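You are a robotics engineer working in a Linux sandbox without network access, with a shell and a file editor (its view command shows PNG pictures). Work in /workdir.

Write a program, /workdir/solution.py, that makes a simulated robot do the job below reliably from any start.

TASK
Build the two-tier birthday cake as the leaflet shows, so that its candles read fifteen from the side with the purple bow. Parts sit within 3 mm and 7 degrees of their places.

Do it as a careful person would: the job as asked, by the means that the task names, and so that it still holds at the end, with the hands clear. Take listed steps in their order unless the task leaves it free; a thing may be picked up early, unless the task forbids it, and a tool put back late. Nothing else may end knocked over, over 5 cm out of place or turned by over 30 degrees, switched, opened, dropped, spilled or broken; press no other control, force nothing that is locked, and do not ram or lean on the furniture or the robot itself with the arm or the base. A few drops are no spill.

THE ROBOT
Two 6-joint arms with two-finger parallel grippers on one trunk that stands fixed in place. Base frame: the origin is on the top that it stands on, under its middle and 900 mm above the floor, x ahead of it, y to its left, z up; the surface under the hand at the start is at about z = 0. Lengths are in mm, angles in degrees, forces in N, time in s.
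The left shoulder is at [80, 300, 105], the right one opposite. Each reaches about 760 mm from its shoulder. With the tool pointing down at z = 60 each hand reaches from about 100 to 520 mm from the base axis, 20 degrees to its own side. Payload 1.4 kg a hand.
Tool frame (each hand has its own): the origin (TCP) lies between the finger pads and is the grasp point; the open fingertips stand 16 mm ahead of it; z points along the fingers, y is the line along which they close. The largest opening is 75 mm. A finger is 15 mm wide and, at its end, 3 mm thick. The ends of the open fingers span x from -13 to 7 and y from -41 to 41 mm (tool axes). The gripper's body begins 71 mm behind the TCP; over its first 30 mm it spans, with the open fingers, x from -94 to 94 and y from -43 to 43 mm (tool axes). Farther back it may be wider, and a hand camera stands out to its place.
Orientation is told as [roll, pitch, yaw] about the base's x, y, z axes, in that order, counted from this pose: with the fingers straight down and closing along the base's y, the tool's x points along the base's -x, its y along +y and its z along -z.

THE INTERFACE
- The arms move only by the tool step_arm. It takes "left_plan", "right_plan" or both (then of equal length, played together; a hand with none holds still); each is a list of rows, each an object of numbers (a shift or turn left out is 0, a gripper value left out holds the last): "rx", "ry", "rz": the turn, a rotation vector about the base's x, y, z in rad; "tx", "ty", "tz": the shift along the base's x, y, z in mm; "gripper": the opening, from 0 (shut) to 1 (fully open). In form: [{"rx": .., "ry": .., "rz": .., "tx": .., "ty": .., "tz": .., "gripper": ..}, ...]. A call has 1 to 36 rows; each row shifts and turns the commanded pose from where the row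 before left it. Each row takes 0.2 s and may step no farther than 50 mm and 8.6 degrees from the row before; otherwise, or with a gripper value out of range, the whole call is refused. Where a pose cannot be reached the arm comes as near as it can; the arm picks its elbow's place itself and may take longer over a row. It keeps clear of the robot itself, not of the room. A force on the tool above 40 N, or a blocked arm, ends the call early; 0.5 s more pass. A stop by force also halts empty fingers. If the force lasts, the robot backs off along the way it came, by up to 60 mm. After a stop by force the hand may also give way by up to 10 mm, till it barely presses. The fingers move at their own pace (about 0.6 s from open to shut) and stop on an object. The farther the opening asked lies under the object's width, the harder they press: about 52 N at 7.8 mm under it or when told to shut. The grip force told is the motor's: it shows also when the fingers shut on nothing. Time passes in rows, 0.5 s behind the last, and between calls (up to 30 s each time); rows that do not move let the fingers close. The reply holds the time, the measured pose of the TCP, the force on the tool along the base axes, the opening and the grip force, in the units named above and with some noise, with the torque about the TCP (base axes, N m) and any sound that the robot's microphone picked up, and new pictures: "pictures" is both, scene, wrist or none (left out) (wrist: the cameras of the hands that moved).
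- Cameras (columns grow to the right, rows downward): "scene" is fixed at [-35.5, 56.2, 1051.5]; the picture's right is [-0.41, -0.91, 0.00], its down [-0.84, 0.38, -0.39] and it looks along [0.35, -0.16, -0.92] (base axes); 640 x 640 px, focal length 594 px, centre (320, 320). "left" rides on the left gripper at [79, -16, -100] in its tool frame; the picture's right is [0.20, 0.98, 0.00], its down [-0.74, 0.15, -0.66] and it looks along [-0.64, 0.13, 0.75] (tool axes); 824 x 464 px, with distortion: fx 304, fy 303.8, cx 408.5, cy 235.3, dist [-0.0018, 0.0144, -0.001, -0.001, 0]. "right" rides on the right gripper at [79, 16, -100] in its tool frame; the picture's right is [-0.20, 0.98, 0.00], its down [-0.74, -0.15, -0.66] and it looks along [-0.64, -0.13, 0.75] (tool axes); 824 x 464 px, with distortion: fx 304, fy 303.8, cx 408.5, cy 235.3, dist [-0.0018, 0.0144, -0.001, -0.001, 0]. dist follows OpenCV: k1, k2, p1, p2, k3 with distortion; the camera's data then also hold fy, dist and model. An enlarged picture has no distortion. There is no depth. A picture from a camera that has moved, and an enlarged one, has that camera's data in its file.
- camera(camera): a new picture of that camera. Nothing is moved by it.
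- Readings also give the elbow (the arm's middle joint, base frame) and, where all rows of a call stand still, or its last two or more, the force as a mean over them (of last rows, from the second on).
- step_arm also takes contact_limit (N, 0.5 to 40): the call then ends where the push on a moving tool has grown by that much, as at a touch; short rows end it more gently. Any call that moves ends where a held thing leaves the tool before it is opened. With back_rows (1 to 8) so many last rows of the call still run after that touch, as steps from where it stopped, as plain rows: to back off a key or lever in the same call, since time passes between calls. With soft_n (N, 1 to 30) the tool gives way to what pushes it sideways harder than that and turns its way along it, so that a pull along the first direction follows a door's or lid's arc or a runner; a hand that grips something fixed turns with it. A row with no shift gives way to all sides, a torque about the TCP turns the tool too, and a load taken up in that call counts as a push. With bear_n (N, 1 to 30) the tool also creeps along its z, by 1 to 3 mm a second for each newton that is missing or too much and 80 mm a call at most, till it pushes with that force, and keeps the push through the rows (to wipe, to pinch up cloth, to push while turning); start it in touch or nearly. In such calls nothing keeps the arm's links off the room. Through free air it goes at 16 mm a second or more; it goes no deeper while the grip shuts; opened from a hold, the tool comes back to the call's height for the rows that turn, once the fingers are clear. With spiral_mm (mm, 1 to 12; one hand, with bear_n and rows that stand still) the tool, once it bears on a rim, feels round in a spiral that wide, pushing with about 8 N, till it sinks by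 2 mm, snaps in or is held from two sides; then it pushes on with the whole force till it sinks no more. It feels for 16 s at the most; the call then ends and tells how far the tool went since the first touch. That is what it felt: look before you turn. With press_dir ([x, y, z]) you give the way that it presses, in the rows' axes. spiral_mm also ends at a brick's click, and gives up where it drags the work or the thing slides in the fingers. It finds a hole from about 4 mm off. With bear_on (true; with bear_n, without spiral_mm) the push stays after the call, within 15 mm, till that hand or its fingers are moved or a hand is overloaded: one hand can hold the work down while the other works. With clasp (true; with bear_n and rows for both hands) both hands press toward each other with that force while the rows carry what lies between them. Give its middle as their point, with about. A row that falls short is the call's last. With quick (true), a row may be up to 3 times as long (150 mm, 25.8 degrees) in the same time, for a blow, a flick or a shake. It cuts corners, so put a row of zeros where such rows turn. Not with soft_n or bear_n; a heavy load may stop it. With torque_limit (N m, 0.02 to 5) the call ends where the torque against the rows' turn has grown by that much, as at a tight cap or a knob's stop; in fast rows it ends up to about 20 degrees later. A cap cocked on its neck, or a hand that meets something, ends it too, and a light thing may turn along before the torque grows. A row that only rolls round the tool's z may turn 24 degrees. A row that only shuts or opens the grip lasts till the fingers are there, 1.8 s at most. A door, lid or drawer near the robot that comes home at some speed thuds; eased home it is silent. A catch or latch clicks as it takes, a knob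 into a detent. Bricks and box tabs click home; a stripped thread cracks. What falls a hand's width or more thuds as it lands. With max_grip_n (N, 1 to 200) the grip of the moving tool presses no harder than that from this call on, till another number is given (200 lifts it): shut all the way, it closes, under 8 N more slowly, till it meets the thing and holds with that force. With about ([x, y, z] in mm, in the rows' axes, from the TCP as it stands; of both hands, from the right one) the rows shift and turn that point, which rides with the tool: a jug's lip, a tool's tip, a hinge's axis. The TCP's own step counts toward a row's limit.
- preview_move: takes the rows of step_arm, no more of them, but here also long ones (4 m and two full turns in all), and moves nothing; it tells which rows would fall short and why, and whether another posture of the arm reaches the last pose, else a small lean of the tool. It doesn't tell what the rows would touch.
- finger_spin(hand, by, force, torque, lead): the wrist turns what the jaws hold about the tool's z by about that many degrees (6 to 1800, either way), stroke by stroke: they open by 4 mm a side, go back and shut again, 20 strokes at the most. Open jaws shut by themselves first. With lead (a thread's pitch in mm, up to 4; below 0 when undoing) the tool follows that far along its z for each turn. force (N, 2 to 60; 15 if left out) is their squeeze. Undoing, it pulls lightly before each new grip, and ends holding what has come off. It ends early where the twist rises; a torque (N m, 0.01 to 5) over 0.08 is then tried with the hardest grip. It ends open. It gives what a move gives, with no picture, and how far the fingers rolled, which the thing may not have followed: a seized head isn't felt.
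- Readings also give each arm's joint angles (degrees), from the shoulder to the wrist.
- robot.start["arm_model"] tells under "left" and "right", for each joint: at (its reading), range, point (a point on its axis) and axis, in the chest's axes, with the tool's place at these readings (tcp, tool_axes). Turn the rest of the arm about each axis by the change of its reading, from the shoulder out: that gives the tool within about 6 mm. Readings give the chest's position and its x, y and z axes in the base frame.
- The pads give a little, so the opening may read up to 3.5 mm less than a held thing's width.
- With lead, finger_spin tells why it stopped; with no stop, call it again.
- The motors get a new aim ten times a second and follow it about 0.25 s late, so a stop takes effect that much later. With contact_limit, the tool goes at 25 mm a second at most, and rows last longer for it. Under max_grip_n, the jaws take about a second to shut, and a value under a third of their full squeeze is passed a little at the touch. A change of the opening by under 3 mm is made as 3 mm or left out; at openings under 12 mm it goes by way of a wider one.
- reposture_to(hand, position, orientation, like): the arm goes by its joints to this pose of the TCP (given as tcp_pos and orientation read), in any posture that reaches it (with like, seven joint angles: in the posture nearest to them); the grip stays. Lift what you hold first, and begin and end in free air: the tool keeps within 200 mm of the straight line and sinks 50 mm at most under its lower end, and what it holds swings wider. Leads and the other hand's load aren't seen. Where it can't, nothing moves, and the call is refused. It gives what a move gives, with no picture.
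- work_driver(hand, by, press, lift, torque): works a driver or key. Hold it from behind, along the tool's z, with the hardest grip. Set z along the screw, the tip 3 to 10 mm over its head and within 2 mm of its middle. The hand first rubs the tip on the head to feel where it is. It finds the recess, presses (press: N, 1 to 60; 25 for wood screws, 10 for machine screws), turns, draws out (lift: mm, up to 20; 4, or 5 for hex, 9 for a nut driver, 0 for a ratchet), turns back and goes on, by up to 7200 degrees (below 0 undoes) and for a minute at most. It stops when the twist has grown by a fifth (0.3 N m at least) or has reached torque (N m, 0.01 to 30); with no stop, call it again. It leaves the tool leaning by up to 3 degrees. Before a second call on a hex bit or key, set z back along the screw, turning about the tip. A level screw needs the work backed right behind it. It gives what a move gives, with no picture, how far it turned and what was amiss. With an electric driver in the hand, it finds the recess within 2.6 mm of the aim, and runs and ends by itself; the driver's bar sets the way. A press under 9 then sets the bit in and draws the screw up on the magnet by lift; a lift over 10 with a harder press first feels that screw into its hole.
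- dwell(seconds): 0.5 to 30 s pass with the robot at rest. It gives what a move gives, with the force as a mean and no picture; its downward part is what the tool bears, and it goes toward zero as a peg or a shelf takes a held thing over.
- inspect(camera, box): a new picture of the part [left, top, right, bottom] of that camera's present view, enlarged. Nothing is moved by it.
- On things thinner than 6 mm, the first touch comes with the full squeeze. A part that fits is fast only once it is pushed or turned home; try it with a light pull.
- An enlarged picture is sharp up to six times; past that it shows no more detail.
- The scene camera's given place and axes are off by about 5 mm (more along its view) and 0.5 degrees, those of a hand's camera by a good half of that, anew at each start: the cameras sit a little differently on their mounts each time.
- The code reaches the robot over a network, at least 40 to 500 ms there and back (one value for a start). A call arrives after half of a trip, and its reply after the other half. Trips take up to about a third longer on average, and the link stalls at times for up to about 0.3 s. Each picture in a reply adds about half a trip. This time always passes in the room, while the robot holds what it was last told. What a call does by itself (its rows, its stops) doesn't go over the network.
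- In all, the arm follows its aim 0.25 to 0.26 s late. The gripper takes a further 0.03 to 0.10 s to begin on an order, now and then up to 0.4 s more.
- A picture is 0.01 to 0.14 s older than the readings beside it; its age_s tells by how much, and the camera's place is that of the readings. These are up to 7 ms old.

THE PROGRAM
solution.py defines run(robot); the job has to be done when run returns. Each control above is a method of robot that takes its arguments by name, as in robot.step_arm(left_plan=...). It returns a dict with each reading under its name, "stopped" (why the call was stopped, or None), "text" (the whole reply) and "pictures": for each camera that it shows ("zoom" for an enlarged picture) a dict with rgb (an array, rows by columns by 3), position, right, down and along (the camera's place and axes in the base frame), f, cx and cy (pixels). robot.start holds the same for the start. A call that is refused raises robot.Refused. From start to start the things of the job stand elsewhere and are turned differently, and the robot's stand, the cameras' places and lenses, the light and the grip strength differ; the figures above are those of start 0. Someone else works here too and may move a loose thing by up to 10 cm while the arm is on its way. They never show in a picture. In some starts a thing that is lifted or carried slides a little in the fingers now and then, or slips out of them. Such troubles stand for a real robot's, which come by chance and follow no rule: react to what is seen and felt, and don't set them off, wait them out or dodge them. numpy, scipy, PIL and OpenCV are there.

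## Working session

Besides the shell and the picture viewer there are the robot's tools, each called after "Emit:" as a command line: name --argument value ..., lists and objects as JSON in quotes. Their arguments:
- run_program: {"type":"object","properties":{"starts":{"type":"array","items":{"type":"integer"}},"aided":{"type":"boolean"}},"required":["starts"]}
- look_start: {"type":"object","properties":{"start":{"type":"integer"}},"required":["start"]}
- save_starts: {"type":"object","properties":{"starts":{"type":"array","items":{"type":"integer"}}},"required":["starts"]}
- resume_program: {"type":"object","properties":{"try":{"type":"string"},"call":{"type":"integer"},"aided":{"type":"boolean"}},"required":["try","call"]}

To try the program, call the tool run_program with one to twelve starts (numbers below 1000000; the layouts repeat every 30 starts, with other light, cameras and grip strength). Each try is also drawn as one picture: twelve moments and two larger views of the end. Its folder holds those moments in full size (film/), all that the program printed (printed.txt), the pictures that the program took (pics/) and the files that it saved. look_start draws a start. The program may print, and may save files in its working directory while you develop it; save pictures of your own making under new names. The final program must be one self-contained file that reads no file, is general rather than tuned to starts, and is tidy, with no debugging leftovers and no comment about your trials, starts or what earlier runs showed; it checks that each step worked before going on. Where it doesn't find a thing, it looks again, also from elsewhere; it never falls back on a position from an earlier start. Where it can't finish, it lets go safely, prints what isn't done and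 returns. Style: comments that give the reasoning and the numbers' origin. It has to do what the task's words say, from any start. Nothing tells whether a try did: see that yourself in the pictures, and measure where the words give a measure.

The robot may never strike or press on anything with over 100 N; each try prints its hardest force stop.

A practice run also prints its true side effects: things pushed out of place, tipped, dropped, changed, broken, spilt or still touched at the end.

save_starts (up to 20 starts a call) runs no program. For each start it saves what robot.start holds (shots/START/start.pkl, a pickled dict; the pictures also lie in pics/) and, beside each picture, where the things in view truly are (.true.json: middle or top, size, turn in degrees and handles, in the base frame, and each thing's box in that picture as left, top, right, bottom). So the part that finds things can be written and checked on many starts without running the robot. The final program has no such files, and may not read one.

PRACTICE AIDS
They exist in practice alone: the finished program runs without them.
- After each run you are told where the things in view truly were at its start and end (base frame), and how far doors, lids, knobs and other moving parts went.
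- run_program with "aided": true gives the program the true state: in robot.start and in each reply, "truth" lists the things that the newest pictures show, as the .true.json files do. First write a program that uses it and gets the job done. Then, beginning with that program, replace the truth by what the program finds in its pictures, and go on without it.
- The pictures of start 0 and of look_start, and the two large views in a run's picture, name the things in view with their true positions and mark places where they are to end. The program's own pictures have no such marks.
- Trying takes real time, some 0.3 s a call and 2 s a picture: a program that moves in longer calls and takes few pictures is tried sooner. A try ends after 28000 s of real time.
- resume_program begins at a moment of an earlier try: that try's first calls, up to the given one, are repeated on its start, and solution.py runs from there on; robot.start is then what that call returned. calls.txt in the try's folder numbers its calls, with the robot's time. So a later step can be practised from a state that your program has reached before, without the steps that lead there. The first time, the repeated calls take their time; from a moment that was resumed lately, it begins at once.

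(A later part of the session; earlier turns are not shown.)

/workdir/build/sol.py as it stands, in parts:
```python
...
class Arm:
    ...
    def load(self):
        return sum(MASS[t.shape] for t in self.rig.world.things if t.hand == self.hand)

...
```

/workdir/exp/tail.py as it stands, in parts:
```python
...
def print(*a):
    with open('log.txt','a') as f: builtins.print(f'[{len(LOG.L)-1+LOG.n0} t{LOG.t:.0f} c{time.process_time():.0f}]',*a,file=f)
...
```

```bash
cd /workdir; cat src/h_job.py; cat exp/tail.py
```

```text
# ---------------------------------------------------------------- the job

# How far a part's tip may miss and still be led in: the hole's half width less the tip's.
CATCH = {PILLAR: 4.5, SMALL_CAKE: 2.2, CROWN: 2.2, **dict.fromkeys(ROSES.values(), 3), **dict.fromkeys(CANDLES.values(), 2)}
TRIES = 9            # for each place


class Place:
    """Where a part belongs: at a pose in the frame of one of the cakes, in a step of the leaflet."""

    def __init__(self, step, shape, base, *position):
        self.step, self.shape, self.base, self.local = step, shape, base, pose(position)
        self.thing = None


class Job:
    def __init__(self, robot):
        self.rig = Rig(robot)
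        self.world, self.arms, self.eyes = self.rig.world, self.rig.arms, Lookout(self.rig)
        self.aim = None          # the place that the part in hand is meant for
        self.places = [
            *(Place(2, PILLAR, BIG_CAKE, x, y, BIG_TOP - 32) for x, y in PILLAR_HOLES),
            *(Place(3, ROSES[name], BIG_CAKE, x, y, BIG_TOP - 24) for name, holes in ROSE_HOLES.items() for x, y in holes),
            Place(4, SMALL_CAKE, BIG_CAKE, 0, 0, BIG_TOP + 62 - SMALL_PEG),
            Place(5, CROWN, SMALL_CAKE, 0, 0, SMALL_TOP),
            *(Place(6, CANDLES[name], SMALL_CAKE, x, y, SMALL_TOP - CANDLE_PEG) for name, (x, y) in SLOTS.items())]

    def base(self, place):
        return self.world.named(place.base)[0]

    def seat(self, place):
        return self.base(place).T @ place.local

    def sits(self, place, thing):
        """Whether a part is measured to be in a place: the task's limits, and half a mm for the measuring."""
        off = inv(self.seat(place) @ thing.shape.middle) @ self.world.where(thing) @ thing.shape.middle
        turn = angle_between(off[:3, 2], UP) if thing.shape.round else np.linalg.norm(to_twist(off)[3:])
        return np.linalg.norm(off[:2, 3]) < 3.5 and abs(off[2, 3]) < 3 and turn < 7 * DEG

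    def loose(self, shape):
        return [t for t in self.world.named(shape) if t not in [place.thing for place in self.places]]

    # -- gripping

    def take(self, plan):
        """Grips a part where it lies, or from the other hand."""
        thing, hand, giver, arm = plan.thing, plan.hand, plan.thing.hand, self.arms[plan.hand]

        def tool(back):
            return self.world.where(thing) @ plan.grip @ pose((0, 0, -back))

        self.rig.go(hand, self.world.readings_for(hand, tool(BACK)), plan.width + SPARE, ask=giver is None)
        outside = arm.tool
        try:
            for back in (BACK / 2, 0):
                self.confirm(plan, first=back > 0)
                arm.slide(tool(back), plan.width + SPARE)
                arm.settle(tool(back), np.zeros(3), np.diag([1, 1, 0.7, 25, 25, 25]), 2.5 if back else 1.5, 3)
            arm.shut(gently=thing.shape is SMALL_CAKE)
            if not (arm.holds() and plan.width - 7 < arm.state.width < plan.width + 6):
                self.world.shunned[hand].append(arm.state.q)
                raise Astray(thing, f"the fingers missed the {thing.shape.name}")
        except Setback:
            arm.open_to(plan.width + SPARE)
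            arm.slide(outside)
            raise
        self.world.hand_to(thing, hand)
        if giver:
            self.withdraw(giver)
        else:
            arm.slide(shifted(arm.tool, lift_height(thing.shape, self.world.where(thing)) * UP))
        self.gauge(thing)

    def confirm(self, plan, first):
        """Checks from close by that a part is as the plan has it, and that the grip still has room."""
        thing = plan.thing
        if thing.hand:
            self.eyes.gauge(thing, [plan.hand, thing.hand][:1 + first], (0.7, 2) if first else (0.2, 0.5))
            return
        before = thing.T
        if self.eyes.look(plan.hand, thing)[0] < (thing.enough if first else FITS):
            raise Astray(thing, f"the {thing.shape.name} is not as it was")
        space, tools = Space(self.world, plan.hand, [thing], []), np.array([before, thing.T]) @ plan.grip
        was, now = space.gap(space.joints(tools), plan.width + SPARE)
        if now < min(was, 0) - 3:
            raise Setback(f"the {thing.shape.name} calls for another grip")

    def gauge(self, thing):
        """Makes sure of a part's pose in the hand; where the hand's own camera cannot, the other helps."""
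        hand, eyes = thing.hand, []
        if self.eyes.gauge(thing, [hand], (1.5, 4)):
            return
        for _ in range(3):
            eyes.append(self.world.camera(self.rig.views[-1 - bool(eyes)])[:3, 3])
            seen = self.eyes.view_from(OTHER[hand], apply(self.world.where(thing), thing.shape.skin), eyes, without=[thing], rise=(5, 60))
            if self.eyes.gauge(thing, [OTHER[hand]] * seen + [hand], (1.5, 4)):
                return
        self.lay_down(thing)
        raise Astray(thing, f"the {thing.shape.name} could not be made out in the hand")

    def withdraw(self, hand):
        """Eases the arm, so that it does not spring, opens the fingers and backs them out."""
        arm = self.arms[hand]
        arm.shift_joints(np.zeros(6))
        arm.open_to(arm.state.width + LET_GO + 2)
        arm.slide(arm.tool @ pose((0, 0, -BACK)))

    def let_go(self, thing):
        hand = thing.hand
        self.world.hand_to(thing, None)
        self.withdraw(hand)

    def set_down(self, thing, T):
        hand, arm = thing.hand, self.arms[thing.hand]
        self.rig.go(hand, self.world.readings_for(hand, shifted(T, 26 * UP) @ inv(thing.T), arm.load))
        self.eyes.gauge(thing, [hand], (1, 2))
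        for height in (12, -2):
            arm.slide(shifted(T, height * UP) @ inv(thing.T), step=5)
            arm.settle(shifted(T, height * UP) @ inv(thing.T), thing.T[:3, 3], np.diag([1, 1, 0.1, 40, 40, 40]), 2.5, 3 * (height > 0))
        self.let_go(thing)
        self.world.reset(thing, T, (3, 3, 1, 1, 1, 4))
        self.eyes.look(hand, thing)

    def lay_down(self, thing):
        """Frees the hand: the small cake goes back where it stood, any other part onto the bare table."""
        T = thing.stood if thing.shape is SMALL_CAKE else resting_place(self.world, thing)
        if T is None:
            raise Setback(f"no room to lay the {thing.shape.name} down")
        self.set_down(thing, T)

    # -- placing

    def put(self, plan, place):
        """Lowers a held part into its seat, watched by both cameras."""
        thing, hand, arm, depth = plan.thing, plan.hand, self.arms[plan.hand], SINKS[place.shape]
        base, turn = self.base(place), plan.grip @ plan.thing.T

        def tool(height, aside=(0, 0)):
            return shifted(self.seat(place), (*aside, height)) @ turn @ inv(thing.T)

        def height():
            return self.world.where(thing)[2, 3] - self.seat(place)[2, 3]

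        def gauge(spread_):
            if not self.eyes.gauge(thing, [OTHER[hand], hand], spread_, base):
                raise Setback(f"the {thing.shape.name} cannot be made out above its place")

        self.rig.go(hand, self.world.readings_for(hand, tool(depth + 18), arm.load))
        sweep = [self.world.arm_solids(hand, ArmState(self.world.readings_for(hand, T), 0, arm.state.width + LET_GO))
                 for T in (tool(depth + 18), tool(0), tool(0) @ pose((0, 0, -BACK)))]
        self.eyes.view_from(OTHER[hand], apply(shifted(self.seat(place), (depth + 4) * UP), thing.shape.skin),
                            apply(tool(0), CAMERA[hand][None, :3, 3]), sweep, [thing], rise=(15, 50))
        gauge((2.5, 5))
        try:
            # If the measured spot is missed twice, spots round it are tried.
            for aside in np.vstack([np.zeros((2, 2)), circle(0.8 * CATCH[thing.shape], 0, n=5)[[0, 2, 4, 1, 3], :2]]):
                arm.slide(tool(depth + 6, aside))
                gauge((0.5, 1))
                arm.poke(tool(depth, aside), thing.T[:3, 3], 45 if thing.shape is SMALL_CAKE else 20, CATCH[thing.shape] / 3)
                # Short steps keep the push under 7 N, should the part stand on the hole's rim.
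                while depth - 3 > (before := height()) > 1:
                    arm.slide(tool(max(before - (6 if before > depth - 8 else 10), -3)), step=4)
                    if height() > before - 2:
                        break
                if height() < max(depth - 12, 3.5):
                    gauge((2, 3))
                    if height() < max(depth - 12, 3.5):
                        break
                arm.slide(shifted(arm.tool, (depth + 5 - height()) * UP))
                self.world.loosen(thing, (1, 2.5))
            else:
                self.world.shunned[hand].append(arm.state.q)
                raise Setback(f"the {thing.shape.name} does not find its way in")
            if height() > 1.5:
                arm.slide(tool(max(height() - 10, -4)), step=4)
        except Setback:
            arm.slide(shifted(arm.tool, max(depth + 18 - height(), 0) * UP))
            raise
        self.let_go(thing)
        # Let go, the part drops home and rights itself.
        T = self.seat(place) @ pose(R=rot(2, to_twist(inv(self.seat(place)) @ thing.T)[5] * thing.shape.round))
        self.world.reset(thing, T, (1, 1, 3, 2, 2, 2))
        shares = [self.eyes.look(camera, base, thing)[1] for camera in (OTHER[hand], hand)]
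        if not any(share >= FITS for share in shares):
            raise Astray(thing, f"the {thing.shape.name} is not seen in its place")
        if not self.sits(place, thing):
            raise Setback(f"the {thing.shape.name} does not sit right")

    def carry(self, thing, place):
        """Gets a held part into its place, from hand to hand if need be."""
        for _ in range(5):
            plan = plan_held(self.world, thing, self.seat(place))
            if plan.cost == np.inf:
                break
            if plan.at is None:
                return self.put(plan, place)
            self.rig.go(thing.hand, self.world.readings_for(thing.hand, plan.at @ inv(thing.T)))
            self.take(plan)
        self.lay_down(thing)
        raise Astray(thing, f"the {thing.shape.name} could not be got to its place with that grip")

    def hardest_first(self, places):
        """A place that its neighbours would make hard to reach is filled before them."""
        def cost(place):
            others = [p.shape.solids.at(self.seat(p)) for p in places if p is not place]
            return min(place_costs(self.world, hand, place.shape, Grips.of(place.shape), self.seat(place), others).min()
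                       for hand in HANDS)

        return sorted(places, key=cost, reverse=True) if len(places) > 1 else places

    def fetch(self, places):
        """Picks up a part for one of these places."""
        known = [place for place in self.hardest_first(places) if self.loose(place.shape)]
        if not known:
            return self.eyes.seek_everywhere()
        options = []
        for bold, place in itertools.product((False, True), known):
            options.append((plan_pick(self.world, self.loose(place.shape), self.seat(place), bold), place))
            if options[-1][0].cost < 5 * HANDOVER_COST:
                break
        plan, place = min(options, key=lambda option: option[0].cost)
        if plan.cost == np.inf:
            self.world.shunned = {hand: [] for hand in HANDS}
            raise Astray(self.loose(place.shape)[0], f"no grip suits the {place.shape.name}")
        self.aim, plan.thing.stood = place, plan.thing.T
        self.take(plan)
        if plan.at is not None:
            self.set_down(plan.thing, plan.at)

    def fill(self, places):
        """One attempt to fill one of these places, from whatever state the last one left."""
        held = [t for t in self.world.things if t.hand]
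        if not held:
            self.fetch(places)
        for thing in [t for t in self.world.things if t.hand]:
            self.carry(thing, self.aim)

    def recover(self, setback):
        """Makes the model true again after a setback."""
        lost = [setback.thing] if isinstance(setback, Astray) and not setback.thing.hand else []
        for thing in [t for t in self.world.things if t.hand]:
            self.arms[thing.hand].send(np.zeros((3, 6)))
            if not self.arms[thing.hand].holds():
                self.world.hand_to(thing, None)
                lost.append(thing)
        for thing in lost:
            self.eyes.seek(thing)

    def open_places(self):
        """The places still to be filled in the first unfinished step of the leaflet."""
        for step in sorted({place.step for place in self.places}):
            places = [place for place in self.places if place.step == step]
            for place in places:
                if place.thing not in self.world.things:
                    place.thing = next((t for t in self.loose(place.shape) if not t.hand and self.sits(place, t)), None)
                    if place.thing:
                        self.world.shunned = {hand: [] for hand in HANDS}
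            if not all(place.thing for place in places):
                return [place for place in places if not place.thing]
        return []

    def review(self):
        """Looks at the finished cake from several sides. A part that no view finds in its place is sought anew."""
        places, eyes, shares = [place for place in self.places if place.shape is not PILLAR], [], []
        things = [place.thing for place in places]
        points = np.vstack([apply(t.T, t.shape.skin[:8]) for t in things])
        for thing in things:
            self.world.loosen(thing, (1, 2))
        for hand in HANDS:
            for _ in range(2):
                if self.eyes.view_from(hand, points, eyes, without=things, distance=(230, 330), rise=(10, 45)):
                    shares.append(self.eyes.look(hand, *things))
                    eyes.append(self.world.camera(self.rig.views[-1])[:3, 3])
            self.rig.make_way(hand)
        for place, seen in zip(places, np.transpose(shares)):
            if (seen < FITS).sum() > 1 and not (seen >= FITS).any() or not self.sits(place, place.thing):
                raise Astray(place.thing, f"the {place.shape.name} has not stayed in its place")

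    def build(self):
        """Works through the leaflet; tells whether all is done."""
        tries = collections.Counter()
        while True:
            places = self.open_places()
            state = sum(place.thing is not None for place in self.places)
            tries[state] += 1
            if tries[state] > TRIES:
                return False
            try:
                if not places:
                    self.review()
                    return True
                self.fill(places)
            except Setback as setback:
                print(setback)
                with contextlib.suppress(Setback):
                    self.recover(setback)

    def stand_clear(self):
        for thing in [t for t in self.world.things if t.hand] * 3:
            with contextlib.suppress(Setback):
                if thing.hand:
                    self.lay_down(thing)
        for hand in HANDS * 2:
            with contextlib.suppress(Setback):
                self.rig.make_way(hand)


def run(robot):
    job = Job(robot)
    try:
        job.eyes.survey()
    except Setback as setback:
        print(f"Nothing is built: {setback}.")
        return
    done = job.build()
    job.stand_clear()
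    missing = [place.shape.name for place in job.places if place.thing not in job.world.things]
    print("The cake is built." if done else f"Not done: {', '.join(missing) or 'the last check'}.")


# ======================================================== development tail
import os, pickle, time, traceback, builtins, sys
NAMES={'pillar':'white cake pillar','red rose':'red rose pick','yellow rose':'yellow rose pick','crown':'gold crown topper','candle 1':'purple one candle','candle 5':'purple five candle','small cake':'small pink cake','large cake':'large pink cake'}
np.set_printoptions(linewidth=200,suppress=True,precision=2)
class Log:
    def __init__(s,robot): s.r=robot;s.start=robot.start;s.Refused=robot.Refused;s.L=[('start',{},s.slim(robot.start))];s.t=robot.start['time'];s.n0=0;s.truth=[]
    def slim(s,r): return dict(r,pictures={c:{k:v for k,v in p.items() if k!='rgb'} for c,p in r['pictures'].items()})
    def __getattr__(s,n):
        if n.startswith('__'): raise AttributeError(n)
        def f(**k):
            r=getattr(s.r,n)(**k);s.L.append((n,k,s.slim(r)));s.t=r.get('time',s.t)
            if r['pictures']: s.truth=r.get('truth',[]);s.npic=s.__dict__.get('npic',0)+1
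            return r
        return f
LOG=None
def print(*a):
    with open('log.txt','a') as f: builtins.print(f'[{len(LOG.L)-1+LOG.n0} t{LOG.t:.0f} c{time.process_time():.0f}]',*a,file=f)
SHAPES={x.name:x for x in (BIG_CAKE,LEAFLET,*BOARDS.values(),*STATIONS,BOTTLE,BOTTLE_CAP)}
CLASSES={c.__name__:c for c in (Job,Lookout,Place,Rig,Arm,World,Thing,View,ArmState,Plan,Solids,Lines)}
class Pk(pickle.Pickler):
    def persistent_id(s,o):
        if isinstance(o,Shape): return 'S'+o.name
        if isinstance(o,Log): return 'R'
        if isinstance(o,type) and CLASSES.get(o.__name__) is o: return 'C'+o.__name__
class Un(pickle.Unpickler):
    def persistent_load(s,p): return SHAPES[p[1:]] if p[0]=='S' else CLASSES[p[1:]] if p[0]=='C' else LOG
def dump(o,f):
    with open(f,'wb') as h: Pk(h).dump(o)
def checkpoint(job):
    n=len(LOG.L)-1+LOG.n0;v=job.rig.views;job.rig.views=v[-2:];dump(job,f'ck{n}.pkl');job.rig.views=v;print('checkpoint',n)
_measure=World.measure
SEEN=[]
def measure(self,view,thing,guess=None,need=0.5):
    l=_measure(self,view,thing,guess,need)
    if getattr(view,'verbose',False) and thing.shape.name in NAMES:
        T=self.where(thing,view.arms);c=(T@thing.shape.middle)[:3,3];tt=[t for t in getattr(view,'truth',[]) if t['name']==NAMES[thing.shape.name]];e=''
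        if tt:
            t=min(tt,key=lambda t:np.linalg.norm(c-t['centre']));e=f"err {(c-t['centre']).round(1)} tilt {np.arccos(min(1,T[2,2]))/DEG:.0f}/{t['tilt']}"
        if l is not None and (thing.shape is not BIG_CAKE or l.share<.65):
            print('  see',view.hand[0],thing.shape.name,thing.hand or '',f'{l.share:.2f} n{l.count}/{l.whole} s{l.surprise:.1f}',(l.twist*[1,1,1,57,57,57]).round(1),e)
            if thing.shape is not BIG_CAKE and l.share<.75: save_crop(view,l)
    return l
def save_crop(view,l,size=200):
    lo=l.pixels.min(0);hi=l.pixels.max(0);c=(lo+hi)/2;w=(hi-lo).max()*.65+14;s=size/(2*w)
    M=np.array([[s,0,size/2-s*c[0]],[0,s,size/2-s*c[1]]]);im=cv2.warpAffine(view.rgb,M,(size,size),flags=cv2.INTER_CUBIC)
    for p,t in zip(l.pixels,l.trust):
        a=M@np.r_[p,1];cv2.circle(im,(int(a[0]*16),int(a[1]*16)),13,(0,255,0) if t>.6 else (255,0,255),-1,cv2.LINE_AA,4)
    os.makedirs('crops',exist_ok=True);cv2.imwrite(f'crops/{len(LOG.L)-1+LOG.n0:04d}_{len(os.listdir("crops")):03d}_{view.hand[0]}_{l.share*100:.0f}.jpg',im[...,::-1])
World.measure=measure
_look=Lookout.look
def look(self,hand,*things):
    p=self.rig.picture
    def picture(h):
        v=p(h);v.verbose=True;v.truth=LOG.truth;return v
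    self.rig.picture=picture
    try: return _look(self,hand,*things)
    finally: del self.rig.picture
Lookout.look=look
def traced(owner,name,fmt):
    f=getattr(owner,name) if owner else globals()[name]
    def g(*a,**k):
        t=time.process_time();r=f(*a,**k);print(name,fmt(r,*a),f'({time.process_time()-t:.0f}s)');return r
    setattr(owner,name,g) if owner else globals().__setitem__(name,g)
def leanof(T): return f"lean {np.arccos(np.clip(-T[2,2],-1,1))/DEG:.0f}"
def fplan(p,*a): return f"{p.thing.shape.name} {p.hand} cost {p.cost:.1f} w{p.width:.0f} z{p.grip[2,3]:.0f} {leanof(p.grip)} at {None if p.at is None else p.at[:3,3].round()}" if p.hand else 'none'
traced(None,'plan_pick',lambda p,*a:fplan(p)+(f" from {p.thing.T[:3,3].round()} tilt {np.arccos(p.thing.T[2,2])/DEG:.0f}" if p.hand else ''));traced(None,'plan_held',fplan)
traced(Lookout,'find_missing',lambda r,*a:[(t.shape.name,round(t.score,2),(t.T@t.shape.middle)[:3,3].round().astype(int).tolist(),round(np.arccos(np.clip(t.T[2,2],-1,1))/DEG)) for t in r])
traced(Arm,'shut',lambda r,arm,*a:(arm.state.width,arm.squeeze))
traced(Arm,'poke',lambda r,arm,goal,tip,*a:((apply(arm.tool,tip[None])-apply(goal,tip[None]))[0].round(1),LOG.L[-1][2][arm.hand+'_force']))
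traced(Lookout,'gauge',lambda r,*a:r)
_let_go=Job.let_go
def let_go(self,thing):
    print('let go',(inv(self.seat(self.aim))@self.world.where(thing))[:3,3].round(1),LOG.L[-1][2][thing.hand+'_force']);_let_go(self,thing)
Job.let_go=let_go
_sits=Job.sits
def sits(self,place,thing):
    off=inv(self.seat(place)@thing.shape.middle)@self.world.where(thing)@thing.shape.middle;r=_sits(self,place,thing)
    if np.linalg.norm(off[:3,3])<20: print('sits',thing.shape.name,r,off[:3,3].round(1),'tilt %.1f'%(angle_between(off[:3,2],UP)/DEG),'' if thing.shape.round else 'yaw %.1f'%(to_twist(off)[5]/DEG))
    return r
Job.sits=sits
_may=Arm.may_follow
def may(self,path):
    r=_may(self,path)
    if not r: print('refused',self.hand,(self.rig.world.shunned[self.hand][-1]/DEG).round(),LOG.L[-1][2]['text'].split('(')[-1][:80])
    return r
Arm.may_follow=may
_fill=Job.fill
def fill(self,*a):
    checkpoint(self);return _fill(self,*a)
Job.fill=fill
_Sb=Setback.__init__
def sb(self,*a):
    Exception.__init__(self,*a);print('SETBACK',*a)
Setback.__init__=sb
_run=run
def run(robot):
    global LOG
    LOG=Log(robot)
    try:
        if RESUME:
            LOG.n0=RESUME[1];job=Un(open(f'/workdir/runs/{RESUME[0]}/ck{RESUME[1]}.pkl','rb')).load();print('done',job.build());job.stand_clear()
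        else: _run(LOG)
    except Exception: print(traceback.format_exc());builtins.print(traceback.format_exc()[-300:])
    finally:
        pickle.dump(LOG.L,open('log.pkl','wb'))
        t=open('log.txt').read();builtins.print(t.split('\n')[-2][:100],'| setbacks',t.count('SETBACK'))
```

```bash
cd /workdir; cat exp/x6.py; cat tmp/gx.py; cat build.py; ls runs | tail -30; python3 - <<'E'
import json,glob
t=json.load(open(sorted(glob.glob('shots/*/pics/*scene*.true.json'))[0]))
for x in (t if isinstance(t,list) else t.get('things',t)):
    if 'cake' in x['name'] and 'pillar' not in x['name']: print(x)
E
```

```text
SURVEY.pop('left')
# each stage: ask, limit, extra readings
Q=[[(15.5,200,0),(10.9,200,2),(0,1,2),(None,4,1),(None,9.5,2)],
   [(14.4,200,0),(8.5,1.5,3),(None,4.5,1),(None,9.5,2)],
   [(14.4,200,0),(10.6,1.5,2),(0,1.5,2),(None,4.5,1),(None,9.5,2)],
   [(15.5,200,0),(10.5,200,3),(8.5,1,2),(None,4,1),(None,9.5,2)]]
def _run(robot):
    s=int(os.getcwd().split('start')[-1]);rng=np.random.default_rng(s)
    Lookout.find_bow=Lookout.cover=Lookout.find_missing=lambda *a:None
    job=Job(robot);job.eyes.survey();w=job.world;rig=job.rig;sm=w.named(SMALL_CAKE)[0];g=Grips.of(SMALL_CAKE);h='right';arm=job.arms[h]
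    lean=np.degrees(np.arccos(-g.T[:,0,2,2]))
    p=best_grip(sm,h,g,pick_costs(w,h,sm,g,sm.T)+np.where(np.abs(lean-30)<1,0,50)[:,None]+20*(((sm.T@g.T)[...,0,2])<0.3));print(fplan(p))
    def tool(b,y=0): return sm.T@p.grip@pose((0,y,-b))
    rig.go(h,w.readings_for(h,tool(BACK)),26,[UNSEEN.at(pose((0,0,-30)))])
    W=np.diag([1,1,.7,25,25,25])
    for k in range(N):
        if k%5==0:
            arm.slide(tool(BACK/2),26);w.loosen(sm,(2,2,.3,.2,.2,2));job.eyes.look(h,sm)
        y=rng.uniform(-.7,.7);arm.slide(tool(0,y));arm.settle(tool(0,y),np.zeros(3),W,1.5,2)
        t='';least=99
        try:
            for ask,most,n in Q[s%len(Q)]:
                t+=f" |{'' if ask is None else ask},{most}"
                for i in range(n+1):
                    try: arm.send(np.zeros((1,6)),None if i else ask,**({} if i else dict(max_grip_n=most)))
                    finally: t+=f' {arm.state.width}/{arm.squeeze:.1f}';least=min(least,arm.state.width)
        except Setback as e: t+=' !'
        print('SHUT',t)
        with contextlib.suppress(Setback): arm.send(np.zeros((3,6)),24,max_grip_n=200)
        if least<8.2: break
    arm.slide(tool(BACK));print('end')
N=10
import pickle,sys,glob
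for d in sorted(glob.glob(f'/workdir/runs/{sys.argv[1]}_start*')):
    L=pickle.load(open(d+'/log.pkl','rb'));out=[];cur=None
    for i,(n,k,r) in enumerate(L):
        if n not in('step_arm','dwell'): continue
        rows=k.get('right_plan',[]);g=[round(x['gripper']*75,1) for x in rows if 'gripper' in x];m=k.get('max_grip_n')
        if g and g[0]<12 and i>25: 
            if cur is None: cur=f"w0 {L[i-1][2]['right_gripper_width']}";t0=L[i-1][2]['time']
        if g and g[0]>20 and cur: out.append(cur);cur=None
        if cur: cur+=(f" |{g[0] if g else ''},{m}" if m or g else '')+f" {r['right_gripper_width']}/{r['right_finger_force']:.0f}"+('!' if r['stopped'] else '')
    print('==',d[-3:],len(out));print('\n'.join(out[-int(sys.argv[2]):]))
import glob,sys,os
s='\n\n'.join(open(f).read() for f in sorted(glob.glob('/workdir/src/*.py')))
os.makedirs('/workdir/build',exist_ok=True)
if not os.path.exists('/workdir/build/sol.py') or open('/workdir/build/sol.py').read()!=s: open('/workdir/build/sol.py','w').write(s)
if sys.argv[0].endswith('build.py'):
    if 'final' in sys.argv: open('/workdir/solution.py','w').write(s)
    if 'dev' in sys.argv:
        a=[x for x in sys.argv[2:] if not x.endswith('.py')];r=(a[0],int(a[1])) if a else None
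        x=''.join(open(f).read() for f in sys.argv[2:] if f.endswith('.py'))
        open('/workdir/solution.py','w').write('import os\nos.environ["OPENBLAS_NUM_THREADS"]="1"\n'+s+f'\nRESUME={r!r}\n'+open('/workdir/exp/tail.py').read()+x)
019_start102
019_start103
019_start104
019_start105
019_start106
019_start107
019_start96
019_start97
019_start98
019_start99
020_start108
020_start109
020_start110
020_start111
020_start112
020_start113
020_start114
020_start115
020_start116
020_start117
020_start118
020_start119
021_start120
021_start121
021_start123
021_start124
021_start125
021_start126
021_start127
021_start130
{'name': 'large pink cake', 'centre': [272.0, -93.0, 40.0], 'size': [240.0, 240.0, 80.0], 'yaw': -89.0, 'tilt': 0, 'foot_top_z': [0.0, 80.0], 'box': [253, 309, 384, 440]}
{'name': 'small pink cake', 'centre': [335.0, -387.0, 73.0], 'size': [148.0, 148.0, 102.0], 'yaw': -91.0, 'tilt': 0, 'foot_top_z': [22.0, 124.0], 'box': [406, 243, 456, 317]}
```

```bash
cd /workdir; python3 tmp/gx.py 021 2 | cut -c1-260 | head -40
```

```text
== 120 4
w0 15.2 |10.9,200 11.2/0 11.2/0 11.2/0 |0.0,1 8.8/2 8.8/2 8.8/2 |,4 8.8/2 8.8/2 |,9.5 8.5/8 8.2/7 8.2/7
w0 15.1 |10.9,200 11.1/0 11.1/0 11.1/0 |0.0,1 8.7/2 8.7/3 8.8/3 |,4 8.8/3 8.8/2 |,9.5 8.3/9 8.1/6 8.1/6
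== 121 10
w0 14.2 |8.5,1.5 10.4/1 10.4/1 9.3/22 9.6/6!
w0 14.5 |8.5,1.5 9.3/22 9.0/7!
== 123 10
w0 15.2 |10.5,200 10.1/1 10.1/0 10.1/0 10.1/0 |8.5,1 9.0/1!
w0 15.2 |10.5,200 10.1/0 10.1/1 10.1/0 10.1/0 |8.5,1 8.6/25 9.4/2!
== 124 2
w0 16.0 |10.9,200 8.9/48!
w0 15.6 |10.9,200 10.4/0 10.4/0 10.4/0 |0.0,1 8.9/21 7.4/4 7.8/5 |,4 7.8/6 7.8/6 |,9.5 7.8/6 7.8/6 7.8/6
== 125 10
w0 14.4 |8.5,1.5 10.6/1 10.6/1 9.1/21 9.7/0!
w0 14.4 |8.5,1.5 9.1/20 9.9/0!
== 126 5
w0 14.4 |10.6,1.5 10.8/2 10.8/1 10.8/1!
w0 14.8 |10.6,1.5 10.8/1 10.8/1 10.8/0 |0.0,1.5 9.4/20 7.9/5 8.3/6 |,4.5 8.3/6 8.3/6 |,9.5 8.3/6 8.3/6 8.3/6
== 127 5
w0 15.8 |10.5,200 10.8/0 10.8/0 10.8/0 10.8/0 |8.5,1 8.6/18 9.4/7!
w0 15.1 |10.5,200 10.4/1 10.4/1 10.4/1 10.4/1 |8.5,1 10.1/3 9.7/2 9.7/2 |,4 9.7/1 9.7/2 |,9.5 9.0/7 6.8/57!
== 130 3
w0 14.2 |10.6,1.5 11.2/35 8.6/58!
w0 14.2 |10.6,1.5 10.2/0 10.2/0 10.2/0 |0.0,1.5 8.6/24 7.5/18 7.0/6 |,4.5 7.0/6 7.2/7 |,9.5 7.2/6 7.2/6 7.2/6
```

```bash
cd /workdir; ls exp; ls runs | cut -d_ -f1 | uniq -c | tr '\n' ' '; echo; for b in 018 019 020; do echo "#### $b"; python3 tmp/gx.py $b 20 | grep ',200' | cut -c1-170 | head -40; done
```

```text
ba.py
m1.py
t1.py
t10.py
t11.py
t12.py
t13.py
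t14.py
t15.py
t16.py
t17.py
t18.py
t19.py
t2.py
t20.py
t21.py
t22.py
t23.py
t24.py
t25.py
t26.py
t3.py
t4.py
t5.py
t6.py
t7.py
t8.py
t9.py
tail.py
x1.py
x2.py
x3.py
x4.py
x5.py
x6.py
      1 003       3 004       2 005       1 006      12 007       1 008       1 009       4 010       4 011      10 012      12 013      12 014      12 015      12 016      12 017       6 018      12 019      12 020       8 021 
#### 018
#### 019
#### 020Traceback (most recent call last):
  File "/workdir/tmp/gx.py", line 3, in <module>
    L=pickle.load(open(d+'/log.pkl','rb'));out=[];cur=None
                  ~~~~^^^^^^^^^^^^^^^^^^^
FileNotFoundError: [Errno 2] No such file or directory: '/workdir/runs/018_start32/log.pkl'
```

```bash
cd /workdir; cat exp/x4.py | head -50; for d in runs/019_start*; do echo "== $d"; grep -a SHUT $d/log.txt | cut -d']' -f2 | cut -c6-150 | head -4; done
```

```text
SETS=[[(8.9,7,200),(8.7,7,200),(8.5,7,200),(8.3,7,200),(8.1,7,200)],[(8.5,7,8.5),(8.5,7,10),(8.5,7,13),(8.1,7,10),(8.1,7,13)],
      [(8.5,7.9,0),(8.1,7.9,0),(8.1,7.9,0),(7.6,7.9,0),(7.6,7.9,0)],[(8.3,6,7.9),(7.6,6,7.9),(8.1,7.5,9),(7.6,7.5,9),(8.3,7,-10)]]
SURVEY.pop('left')
def _run(robot):
    s=int(os.getcwd().split('start')[-1]);kind=s%4
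    Lookout.find_bow=Lookout.cover=Lookout.find_missing=lambda *a:None
    job=Job(robot);job.eyes.survey();w=job.world;rig=job.rig;sm=w.named(SMALL_CAKE)[0];g=Grips.of(SMALL_CAKE);h='right';arm=job.arms[h]
    lean=np.degrees(np.arccos(-g.T[:,0,2,2]));seat=sm.T@pose()
    p=best_grip(sm,h,g,pick_costs(w,h,sm,g,sm.T)+np.where(np.abs(lean-30)<1,0,50)[:,None]+20*(((sm.T@g.T)[...,0,2])<0.3));print(fplan(p))
    def tool(b): return sm.T@p.grip@pose((0,0,-b))
    def shot(tag,hand=h):
        v=rig.picture(hand);r=LOG.L[-1][2];t=[t for t in r['truth'] if t['name']=='small pink cake']
        vv=rig.views;rig.views=[];dump(w,f'w{len(LOG.L)-1}.pkl');rig.views=vv
        print('shot',tag,hand[0],r[h+'_gripper_width'],r[h+'_finger_force'],np.round(r[h+'_tcp_pos']),[(x['centre'],x['tilt'],x['yaw']) for x in t])
    rig.go(h,w.readings_for(h,tool(BACK)),26,[UNSEEN.at(pose((0,0,-30)))])
    def watch(n):
        f=[(arm.state.width,arm.squeeze)]
        for _ in range(n): arm.send(np.zeros((1,6)));f.append((arm.state.width,arm.squeeze))
        return f
    for ask,most,more in SETS[kind]:
        try:
            w.loosen(sm,(2,2,.3,.2,.2,2))
            for b in (BACK/2,0):
                job.eyes.look(h,sm);arm.slide(tool(b),26);arm.settle(tool(b),np.zeros(3),np.diag([1,1,.7,25,25,25]),2.5 if b else 1.5,3)
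            shot('free');T0=sm.T.copy();start=arm.tool
            arm.open_to(15.5)
            arm.send(np.zeros((2,6)),ask,max_grip_n=most);f=watch(3)
            if more: arm.send(np.zeros((1,6)),ask if more<0 else None,max_grip_n=abs(more));f+=['|']+watch(4)
            print('SHUT',ask,most,more,f);w.hand_to(sm,h)
            arm.slide(shifted(arm.tool,16*UP),step=5);up=arm.tool
            for d in (1,-1,0): arm.slide(shifted(up,(0,12*d,0)),step=12,rest=0)
            LOG.dwell(seconds=8);shot('dwelt')
            arm.slide(shifted(start,-1*UP),step=5)
        except Setback as e: print('lost')
        if sm.hand: w.hand_to(sm,None)
        sm.T=T0;arm.shift_joints(np.zeros(6));arm.send(np.zeros((3,6)),26,max_grip_n=200);arm.slide(tool(BACK))
    job.eyes.look(h,sm);shot('free')
== runs/019_start100
 0 dent 0.0 off 1.8 w0 15.9 max 4 [(10.1, 3.7), (10.3, 4.1), (10.4, 4.6), (10.4, 5.0), '|', (10.4, 5.1), (10.4, 5.2), (10.5, 4.8), (10.5, 4.9)
 1 dent 0.0 off 0.3 w0 14.6 max 6 [(10.5, 18.7), (10.0, 4.0), (10.0, 4.1), (10.0, 3.9), '|', (9.6, 9.6), (9.4, 8.2), (9.4, 8.8), (9.4, 7.4)
 3 dent 1.5 off -0.3 w0 14.2 max 7 [(7.2, 4.2), (7.2, 3.7), (7.0, 3.4), (7.0, 3.0), '|', (7.0, 2.8), (7.0, 3.3), (7.0, 2.4), (7.0, 2.6)
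 4 dent 1.5 off 0.6 w0 13.0 max 4 [(7.2, 5.7), (7.0, 4.4), (6.9, 4.0), (6.9, 3.3), '|', (6.8, 3.6), (6.8, 2.1), (6.8, 3.1), (6.8, 2.4)
== runs/019_start101
 0 dent 0.0 off 1.5 w0 15.5 max 6 [(10.5, 2.2), (10.5, 2.7), (10.5, 2.7), (10.5, 3.2), '|', (10.0, 9.0), (9.9, 7.2), (9.7, 6.9), (9.7, 7.0)
 1 dent 0.0 off 0.9 w0 15.6 max 6 [(10.2, 2.4), (10.4, 3.0), (10.4, 3.5), (10.4, 2.7), '|', (9.9, 9.8), (9.5, 7.5), (9.5, 7.0), (9.5, 6.7)
 2 dent 0.0 off -1.0 w0 15.5 max 7 [(9.5, 5.2), (9.7, 5.3), (9.7, 5.6), (9.9, 5.9), '|', (9.9, 5.5), (9.9, 5.5), (9.9, 5.8), (9.9, 5.6)
 4 dent 1.5 off 0.8 w0 13.6 max 6 [(6.8, 7.2), (6.5, 5.3), (6.3, 4.1), (6.1, 4.1), '|', (6.1, 3.7), (6.1, 3.4), (6.1, 3.9), (6.1, 3.8)
== runs/019_start102
 0 dent 0.0 off -0.8 w0 15.0 max 6 [(10.5, 16.2), (10.1, 4.8), (10.1, 4.8), (10.1, 4.5), '|', (9.4, 7.3), (9.4, 6.5), (9.4, 7.1), (9.4, 6.9)
 1 dent 0.0 off 1.0 w0 15.4 max 7 [(10.1, 3.7), (10.1, 3.2), (10.1, 3.1), (10.1, 3.1), '|', (9.8, 9.0), (9.4, 7.6), (9.4, 6.4), (9.4, 7.2)
 2 dent 0.0 off 1.1 w0 15.4 max 4 [(10.8, 16.5), (9.4, 3.4), (9.8, 4.5), (9.8, 4.2), '|', (9.8, 4.7), (9.8, 4.6), (9.8, 4.0), (9.8, 4.3)
 3 dent 0.0 off 0.8 w0 15.7 max 6 [(10.5, 15.3), (10.1, 3.6), (10.1, 3.3), (10.1, 3.2), '|', (9.4, 8.3), (9.4, 6.9), (9.4, 6.9), (9.4, 7.0)
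== runs/019_start103
 0 dent 0.0 off 0.0 w0 15.2 max 7 [(10.1, 4.3), (10.1, 3.5), (10.1, 3.0), (10.1, 3.7), '|', (9.7, 9.1), (9.4, 7.7), (9.4, 8.0), (9.4, 7.4)
 1 dent 0.0 off -0.6 w0 15.4 max 4 [(10.6, 45.9), (10.3, 4.5), (10.1, 3.9), (10.1, 3.6), '|', (9.7, 8.6), (9.4, 8.0), (9.4, 7.9), (9.4, 7.4)
 7 dent 1.5 off -0.6 w0 13.8 max 6 [(7.8, 0.0), (7.8, 0.0), (7.8, 0.0), (7.8, 0.0), '|', (7.8, 0.0), (7.8, 0.2), (7.8, 0.1), (7.8, 0.0)
 8 dent 1.5 off 0.2 w0 12.9 max 7 [(7.6, 0.4), (7.6, 0.1), (7.6, 0.3), (7.6, 0.7), '|', (7.6, 0.2), (7.6, 0.2), (7.6, 0.0), (7.6, 0.1)
== runs/019_start104
 0 dent 0.0 off 0.3 w0 15.6 max 4 [(10.5, 4.3), (10.8, 5.8), (10.8, 5.3), (10.5, 4.5), '|', (9.9, 6.3), (9.9, 5.7), (9.6, 5.6), (9.6, 5.9)
 1 dent 0.0 off 0.3 w0 14.7 max 6 [(11.4, 4.1), (10.2, 17.3), (9.9, 4.0), (9.9, 4.6), '|', (9.6, 9.2), (9.6, 8.3), (9.6, 7.8), (9.6, 7.8)
 2 dent 0.0 off -0.0 w0 15.6 max 6 [(9.3, 2.2), (9.6, 4.0), (9.6, 4.6), (9.6, 4.1), '|', (9.3, 8.3), (9.3, 8.0), (9.3, 7.9), (9.3, 7.5)
 3 dent 0.0 off -0.4 w0 15.3 max 7 [(9.9, 37.8), (9.9, 3.6), (9.9, 3.9), (9.9, 3.9), '|', (9.6, 8.5), (9.3, 8.0), (9.3, 7.7), (9.3, 7.3)
== runs/019_start105
 0 dent 0.0 off 0.1 w0 16.4 max 6 [(10.8, 2.4), (10.8, 2.7), (10.8, 2.0), (10.8, 1.9), '|', (10.4, 8.7), (10.0, 6.9), (9.6, 5.9), (9.6, 6.1)
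 1 dent 0.0 off -1.7 w0 16.0 max 6 [(10.0, 3.3), (10.0, 3.4), (10.0, 3.4), (10.0, 3.4), '|', (9.6, 9.2), (9.6, 7.3), (9.6, 7.5), (9.6, 6.9)
 2 dent 0.0 off -0.5 w0 15.2 max 7 [(10.4, 19.3), (10.0, 3.1), (10.0, 4.2), (10.0, 4.1), '|', (9.6, 9.8), (9.6, 8.0), (9.6, 8.2), (9.6, 7.8)
 7 dent 1.5 off -0.7 w0 13.6 max 4 [(7.6, 28.0), (8.0, 5.4), (7.6, 4.6), (7.6, 4.1), '|', (7.6, 3.7), (7.6, 4.2), (7.6, 3.2), (7.6, 3.7)
== runs/019_start106
 10 dent 1.5 off -0.2 w0 13.9 max 4 [(7.3, 22.3), (7.9, 5.5), (7.6, 4.9), (7.6, 3.9), '|', (7.6, 4.7), (7.6, 3.8), (7.6, 3.7), (7.3, 3.6)
 12 dent 1.5 off -2.1 w0 13.5 max 6 [(8.6, 0.0), (8.9, 0.8), (8.9, 0.6), (8.9, 0.2), '|', (8.9, 0.5), (8.9, 0.1), (8.9, 0.2), (8.9, 0.6)
 19 dent 1.5 off 1.1 w0 13.2 max 6 [(8.6, 0.1), (8.6, 0.1), (8.6, 0.0), (8.6, 0.0), '|', (8.6, 0.0), (8.6, 0.0), (8.6, 0.1), (8.6, 0.0)
== runs/019_start107
 0 dent 0.0 off -0.7 w0 15.0 max 7 [(10.4, 6.9), (10.1, 6.1), (9.9, 5.1), (9.9, 5.3), '|', (9.9, 4.5), (9.9, 4.2), (9.9, 4.3), (9.9, 4.9)
 1 dent 0.0 off 0.2 w0 15.8 max 4 [(10.4, 3.3), (10.4, 2.6), (10.4, 2.9), (10.4, 3.7), '|', (9.9, 7.8), (9.8, 6.7), (9.8, 6.8), (9.8, 6.6)
 2 dent 0.0 off -1.0 w0 14.7 max 6 [(9.9, 35.5), (9.9, 3.7), (9.9, 3.8), (10.1, 4.0), '|', (9.8, 7.8), (9.4, 7.2), (9.4, 7.0), (9.4, 6.9)
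 3 dent 0.0 off 0.1 w0 16.3 max 6 [(10.4, 4.5), (10.2, 4.3), (10.1, 3.3), (10.1, 4.3), '|', (9.6, 8.2), (9.4, 7.4), (9.4, 7.1), (9.4, 7.3)
== runs/019_start96
 0 dent 0.0 off 0.4 w0 15.5 max 4 [(10.1, 3.7), (10.1, 3.3), (10.1, 3.5), (10.4, 4.6), '|', (9.7, 7.7), (9.7, 6.2), (9.7, 7.2), (9.7, 7.1)
 1 dent 0.0 off -0.3 w0 15.5 max 6 [(10.1, 3.2), (10.1, 3.3), (10.1, 3.3), (10.1, 3.2), '|', (9.7, 8.5), (9.7, 7.8), (9.7, 7.4), (9.7, 7.5)
 2 dent 0.0 off 1.1 w0 15.5 max 6 [(10.1, 2.7), (10.1, 3.6), (10.1, 3.1), (10.1, 3.5), '|', (10.1, 9.2), (9.7, 7.7), (9.4, 7.2), (9.4, 7.1)
 3 dent 0.0 off -1.2 w0 15.5 max 7 [(10.8, 17.2), (10.1, 4.9), (10.1, 4.9), (10.1, 4.5), '|', (10.1, 5.6), (10.1, 5.2), (10.1, 5.0), (10.1, 5.5)
== runs/019_start97
 0 dent 0.0 off 0.7 w0 15.2 max 6 [(10.1, 4.2), (10.1, 4.1), (10.1, 4.0), (10.3, 4.5), '|', (9.7, 8.1), (9.7, 7.5), (9.5, 7.1), (9.5, 7.2)
 1 dent 0.0 off 0.6 w0 16.5 max 6 [(10.3, 4.6), (10.1, 4.3), (10.1, 3.8), (10.1, 3.9), '|', (9.7, 8.1), (9.3, 7.9), (9.3, 8.0), (9.3, 7.7)
 2 dent 0.0 off -0.7 w0 15.4 max 7 [(9.3, 2.1), (9.5, 5.7), (9.5, 5.9), (9.5, 6.0), '|', (9.5, 6.5), (9.5, 5.3), (9.5, 6.2), (9.5, 5.7)
 6 dent 1.5 off -0.1 w0 14.6 max 7 [(7.2, 49.9), (7.8, 3.7), (7.8, 2.8), (7.8, 3.1), '|', (7.6, 3.0), (7.6, 3.1), (7.6, 3.0), (7.6, 2.9)
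== runs/019_start98
 0 dent 0.0 off 0.9 w0 16.1 max 6 [(10.5, 4.3), (10.8, 3.6), (10.8, 4.2), (10.8, 4.7), '|', (9.9, 6.1), (9.9, 5.7), (9.9, 5.9), (9.9, 5.6)
 1 dent 0.0 off -0.7 w0 14.9 max 7 [(11.5, 3.9), (9.9, 18.1), (9.6, 3.4), (9.6, 4.1), '|', (9.9, 4.5), (9.9, 4.4), (9.9, 4.2), (9.9, 5.2)
 2 dent 0.5 off -0.2 w0 14.9 max 4 [(11.5, 2.8), (9.9, 20.6), (9.0, 3.7), (9.3, 4.4), '|', (9.3, 4.9), (9.3, 4.4), (9.3, 4.3), (9.3, 5.1)
 3 dent 1.2 off -0.3 w0 13.3 max 6 [(10.2, 3.5), (10.2, 3.3), (10.2, 2.6), (10.2, 3.1), '|', (9.6, 8.7), (9.3, 7.4), (9.3, 6.4), (9.3, 5.9)
== runs/019_start99
 0 dent 0.0 off -0.5 w0 15.8 max 7 [(10.1, 2.4), (10.1, 2.4), (10.1, 3.5), (10.1, 2.9), '|', (9.6, 8.6), (9.6, 8.2), (9.6, 7.5), (9.6, 6.7)
 1 dent 0.0 off 0.1 w0 16.6 max 4 [(11.3, 5.0), (11.0, 2.5), (10.8, 2.7), (11.0, 2.5), '|', (10.1, 6.6), (10.1, 5.1), (9.6, 8.6), (9.4, 8.2)
 7 dent 1.5 off -0.1 w0 13.2 max 6 [(8.6, 0.1), (8.6, 0.1), (8.6, 0.3), (8.6, 0.3), '|', (8.6, 0.2), (8.6, 0.1), (8.6, 0.4), (8.6, 0.8)
 9 dent 1.5 off -0.2 w0 13.2 max 4 [(11.8, 0.0), (7.7, 1.0), (7.9, 0.1), (8.2, 0.3), '|', (8.2, 0.0), (8.2, 0.6), (8.2, 0.8), (8.2, 0.3)
```

```bash
cd /workdir; head -12 exp/x5.py; for d in runs/020_start*; do echo "== $d $(grep -ac SHUT $d/log.txt)"; grep -a SHUT $d/log.txt | cut -d']' -f2 | cut -c6-150 | tail -2; done
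```

```text
SURVEY.pop('left')
def _run(robot):
    s=int(os.getcwd().split('start')[-1]);rng=np.random.default_rng(s)
    Lookout.find_bow=Lookout.cover=Lookout.find_missing=lambda *a:None
    job=Job(robot);job.eyes.survey();w=job.world;rig=job.rig;sm=w.named(SMALL_CAKE)[0];g=Grips.of(SMALL_CAKE);h='right';arm=job.arms[h]
    lean=np.degrees(np.arccos(-g.T[:,0,2,2]))
    p=best_grip(sm,h,g,pick_costs(w,h,sm,g,sm.T)+np.where(np.abs(lean-30)<1,0,50)[:,None]+20*(((sm.T@g.T)[...,0,2])<0.3));print(fplan(p))
    def tool(b,y=0): return sm.T@p.grip@pose((0,y,-b))
    rig.go(h,w.readings_for(h,tool(BACK)),26,[UNSEEN.at(pose((0,0,-30)))])
    def watch(n):
        f=[(arm.state.width,arm.squeeze)]
== runs/020_start108 9
 7 ask 0 off 0.3 w0 15.5 max 6 [(10.0, 3.6), (10.0, 3.4), (10.0, 3.2), (10.0, 3.2), '|', (9.8, 8.7), (9.5, 7.6), (9.5, 7.0), (9.5, 7.5)
 8 ask 0 off -0.4 w0 15.5 max 5 [(9.5, 31.8), (8.0, 25.5), (7.5, 21.2), (7.0, 20.2)
== runs/020_start109 6
 4 ask 8.5 off 0.5 w0 16.6 max 5 [(10.6, 3.5), (10.6, 2.9), (10.6, 3.7), (10.6, 3.6), '|', (9.9, 6.9), (9.7, 5.7), (9.7, 5.6), (9.7, 5.8)
 5 ask 8.5 off 2.3 w0 15.7 max 6 [(10.1, 2.3), (10.1, 3.1), (10.3, 3.2), (10.3, 2.8), '|', (9.7, 8.1), (9.5, 7.3), (9.5, 7.3), (9.5, 7.1)
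== runs/020_start110 21
 19 ask 0 off 1.0 w0 16.2 max 6 [(9.0, 2.1), (9.4, 3.6), (9.4, 4.2), (9.4, 4.4), '|', (9.0, 9.8), (8.8, 8.9), (8.8, 9.2), (8.8, 8.8)
 20 ask 0 off 0.9 w0 16.0 max 5 [(8.7, 31.0), (7.5, 24.5), (7.0, 20.1), (6.6, 18.9)
== runs/020_start111 3
 1 ask 8.5 off 0.3 w0 15.6 max 6 [(10.0, 2.5), (10.4, 3.6), (10.2, 3.8), (10.2, 3.4), '|', (9.7, 8.1), (9.5, 7.1), (9.5, 6.5), (9.5, 6.2)
 2 ask 8.5 off 0.2 w0 15.5 max 5 [(10.4, 16.7), (9.7, 3.1), (9.9, 3.7), (9.9, 3.9), '|', (9.5, 9.3), (9.4, 8.0), (9.4, 7.4), (9.4, 6.6)
== runs/020_start112 12
 10 ask 0 off -1.3 w0 15.7 max 5 [(10.4, 4.4), (10.3, 3.6), (10.3, 3.9), (10.3, 3.7), '|', (10.0, 8.5), (9.7, 7.1), (9.6, 6.4), (9.6, 7.0)
 11 ask 0 off -0.6 w0 16.6 max 6 [(11.0, 8.4), (10.6, 5.9), (10.3, 4.7), (10.2, 4.2), '|', (9.1, 23.7), (8.2, 19.7), (7.7, 17.0), (7.0, 8.2)
== runs/020_start113 2
 0 ask 8.5 off -0.6 w0 16.0 max 5 [(10.5, 3.2), (10.5, 2.7), (10.5, 2.5), (10.5, 2.6), '|', (9.9, 8.5), (9.7, 7.8), (9.7, 6.4), (9.7, 7.0)
 1 ask 8.5 off -0.3 w0 15.6 max 6 [(9.4, 3.0), (9.5, 4.5), (9.7, 5.0), (9.7, 5.1), '|', (9.7, 4.6), (9.7, 4.9), (9.7, 5.0), (9.7, 5.0)
== runs/020_start114 1
 0 ask 0 off 0.1 w0 15.9 max 5 [(11.2, 7.0), (10.8, 5.2), (10.7, 3.8), (10.7, 3.3), '|', (8.8, 19.0), (8.1, 47.8), (7.4, 8.1), (7.5, 8.6)
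== runs/020_start115 0
== runs/020_start116 4
 2 ask 0 off 0.7 w0 16.5 max 5 [(9.0, 2.1), (8.7, 4.5), (8.7, 5.3), (8.8, 5.5), '|', (8.5, 9.1), (8.3, 8.3), (8.3, 8.8), (8.3, 7.8)
 3 ask 0 off -0.0 w0 16.3 max 6 [(10.0, 6.9), (9.7, 4.9), (9.5, 3.6), (8.0, 27.2)
== runs/020_start117 7
 5 ask 8.5 off -0.1 w0 15.8 max 6 [(10.1, 3.4), (10.4, 3.5), (10.4, 3.2), (10.4, 4.0), '|', (10.1, 7.9), (9.7, 6.6), (9.7, 6.5), (9.7, 6.3)
 6 ask 8.5 off -1.5 w0 16.6 max 5 [(10.8, 2.5), (10.8, 2.6), (10.8, 2.5), (10.8, 2.1), '|', (10.1, 7.1), (10.1, 6.6), (10.1, 5.6), (9.7, 8.3)
== runs/020_start118 1
 0 ask 0 off 1.2 w0 16.0 max 5 [(8.8, 26.3), (8.0, 21.5), (7.2, 18.7), (7.2, 16.7)
== runs/020_start119 2
 0 ask 8.5 off 1.6 w0 15.7 max 5 [(10.5, 3.9), (10.5, 4.1), (10.5, 4.5), (10.8, 4.1), '|', (10.1, 7.8), (9.8, 6.7), (9.8, 6.5), (9.8, 6.3)
 1 ask 8.5 off 1.0 w0 15.7 max 6 [(9.4, 3.1), (9.4, 4.9), (9.4, 5.1), (9.4, 5.1), '|', (9.4, 5.4), (9.4, 4.5), (9.4, 5.4), (9.4, 5.5)
```

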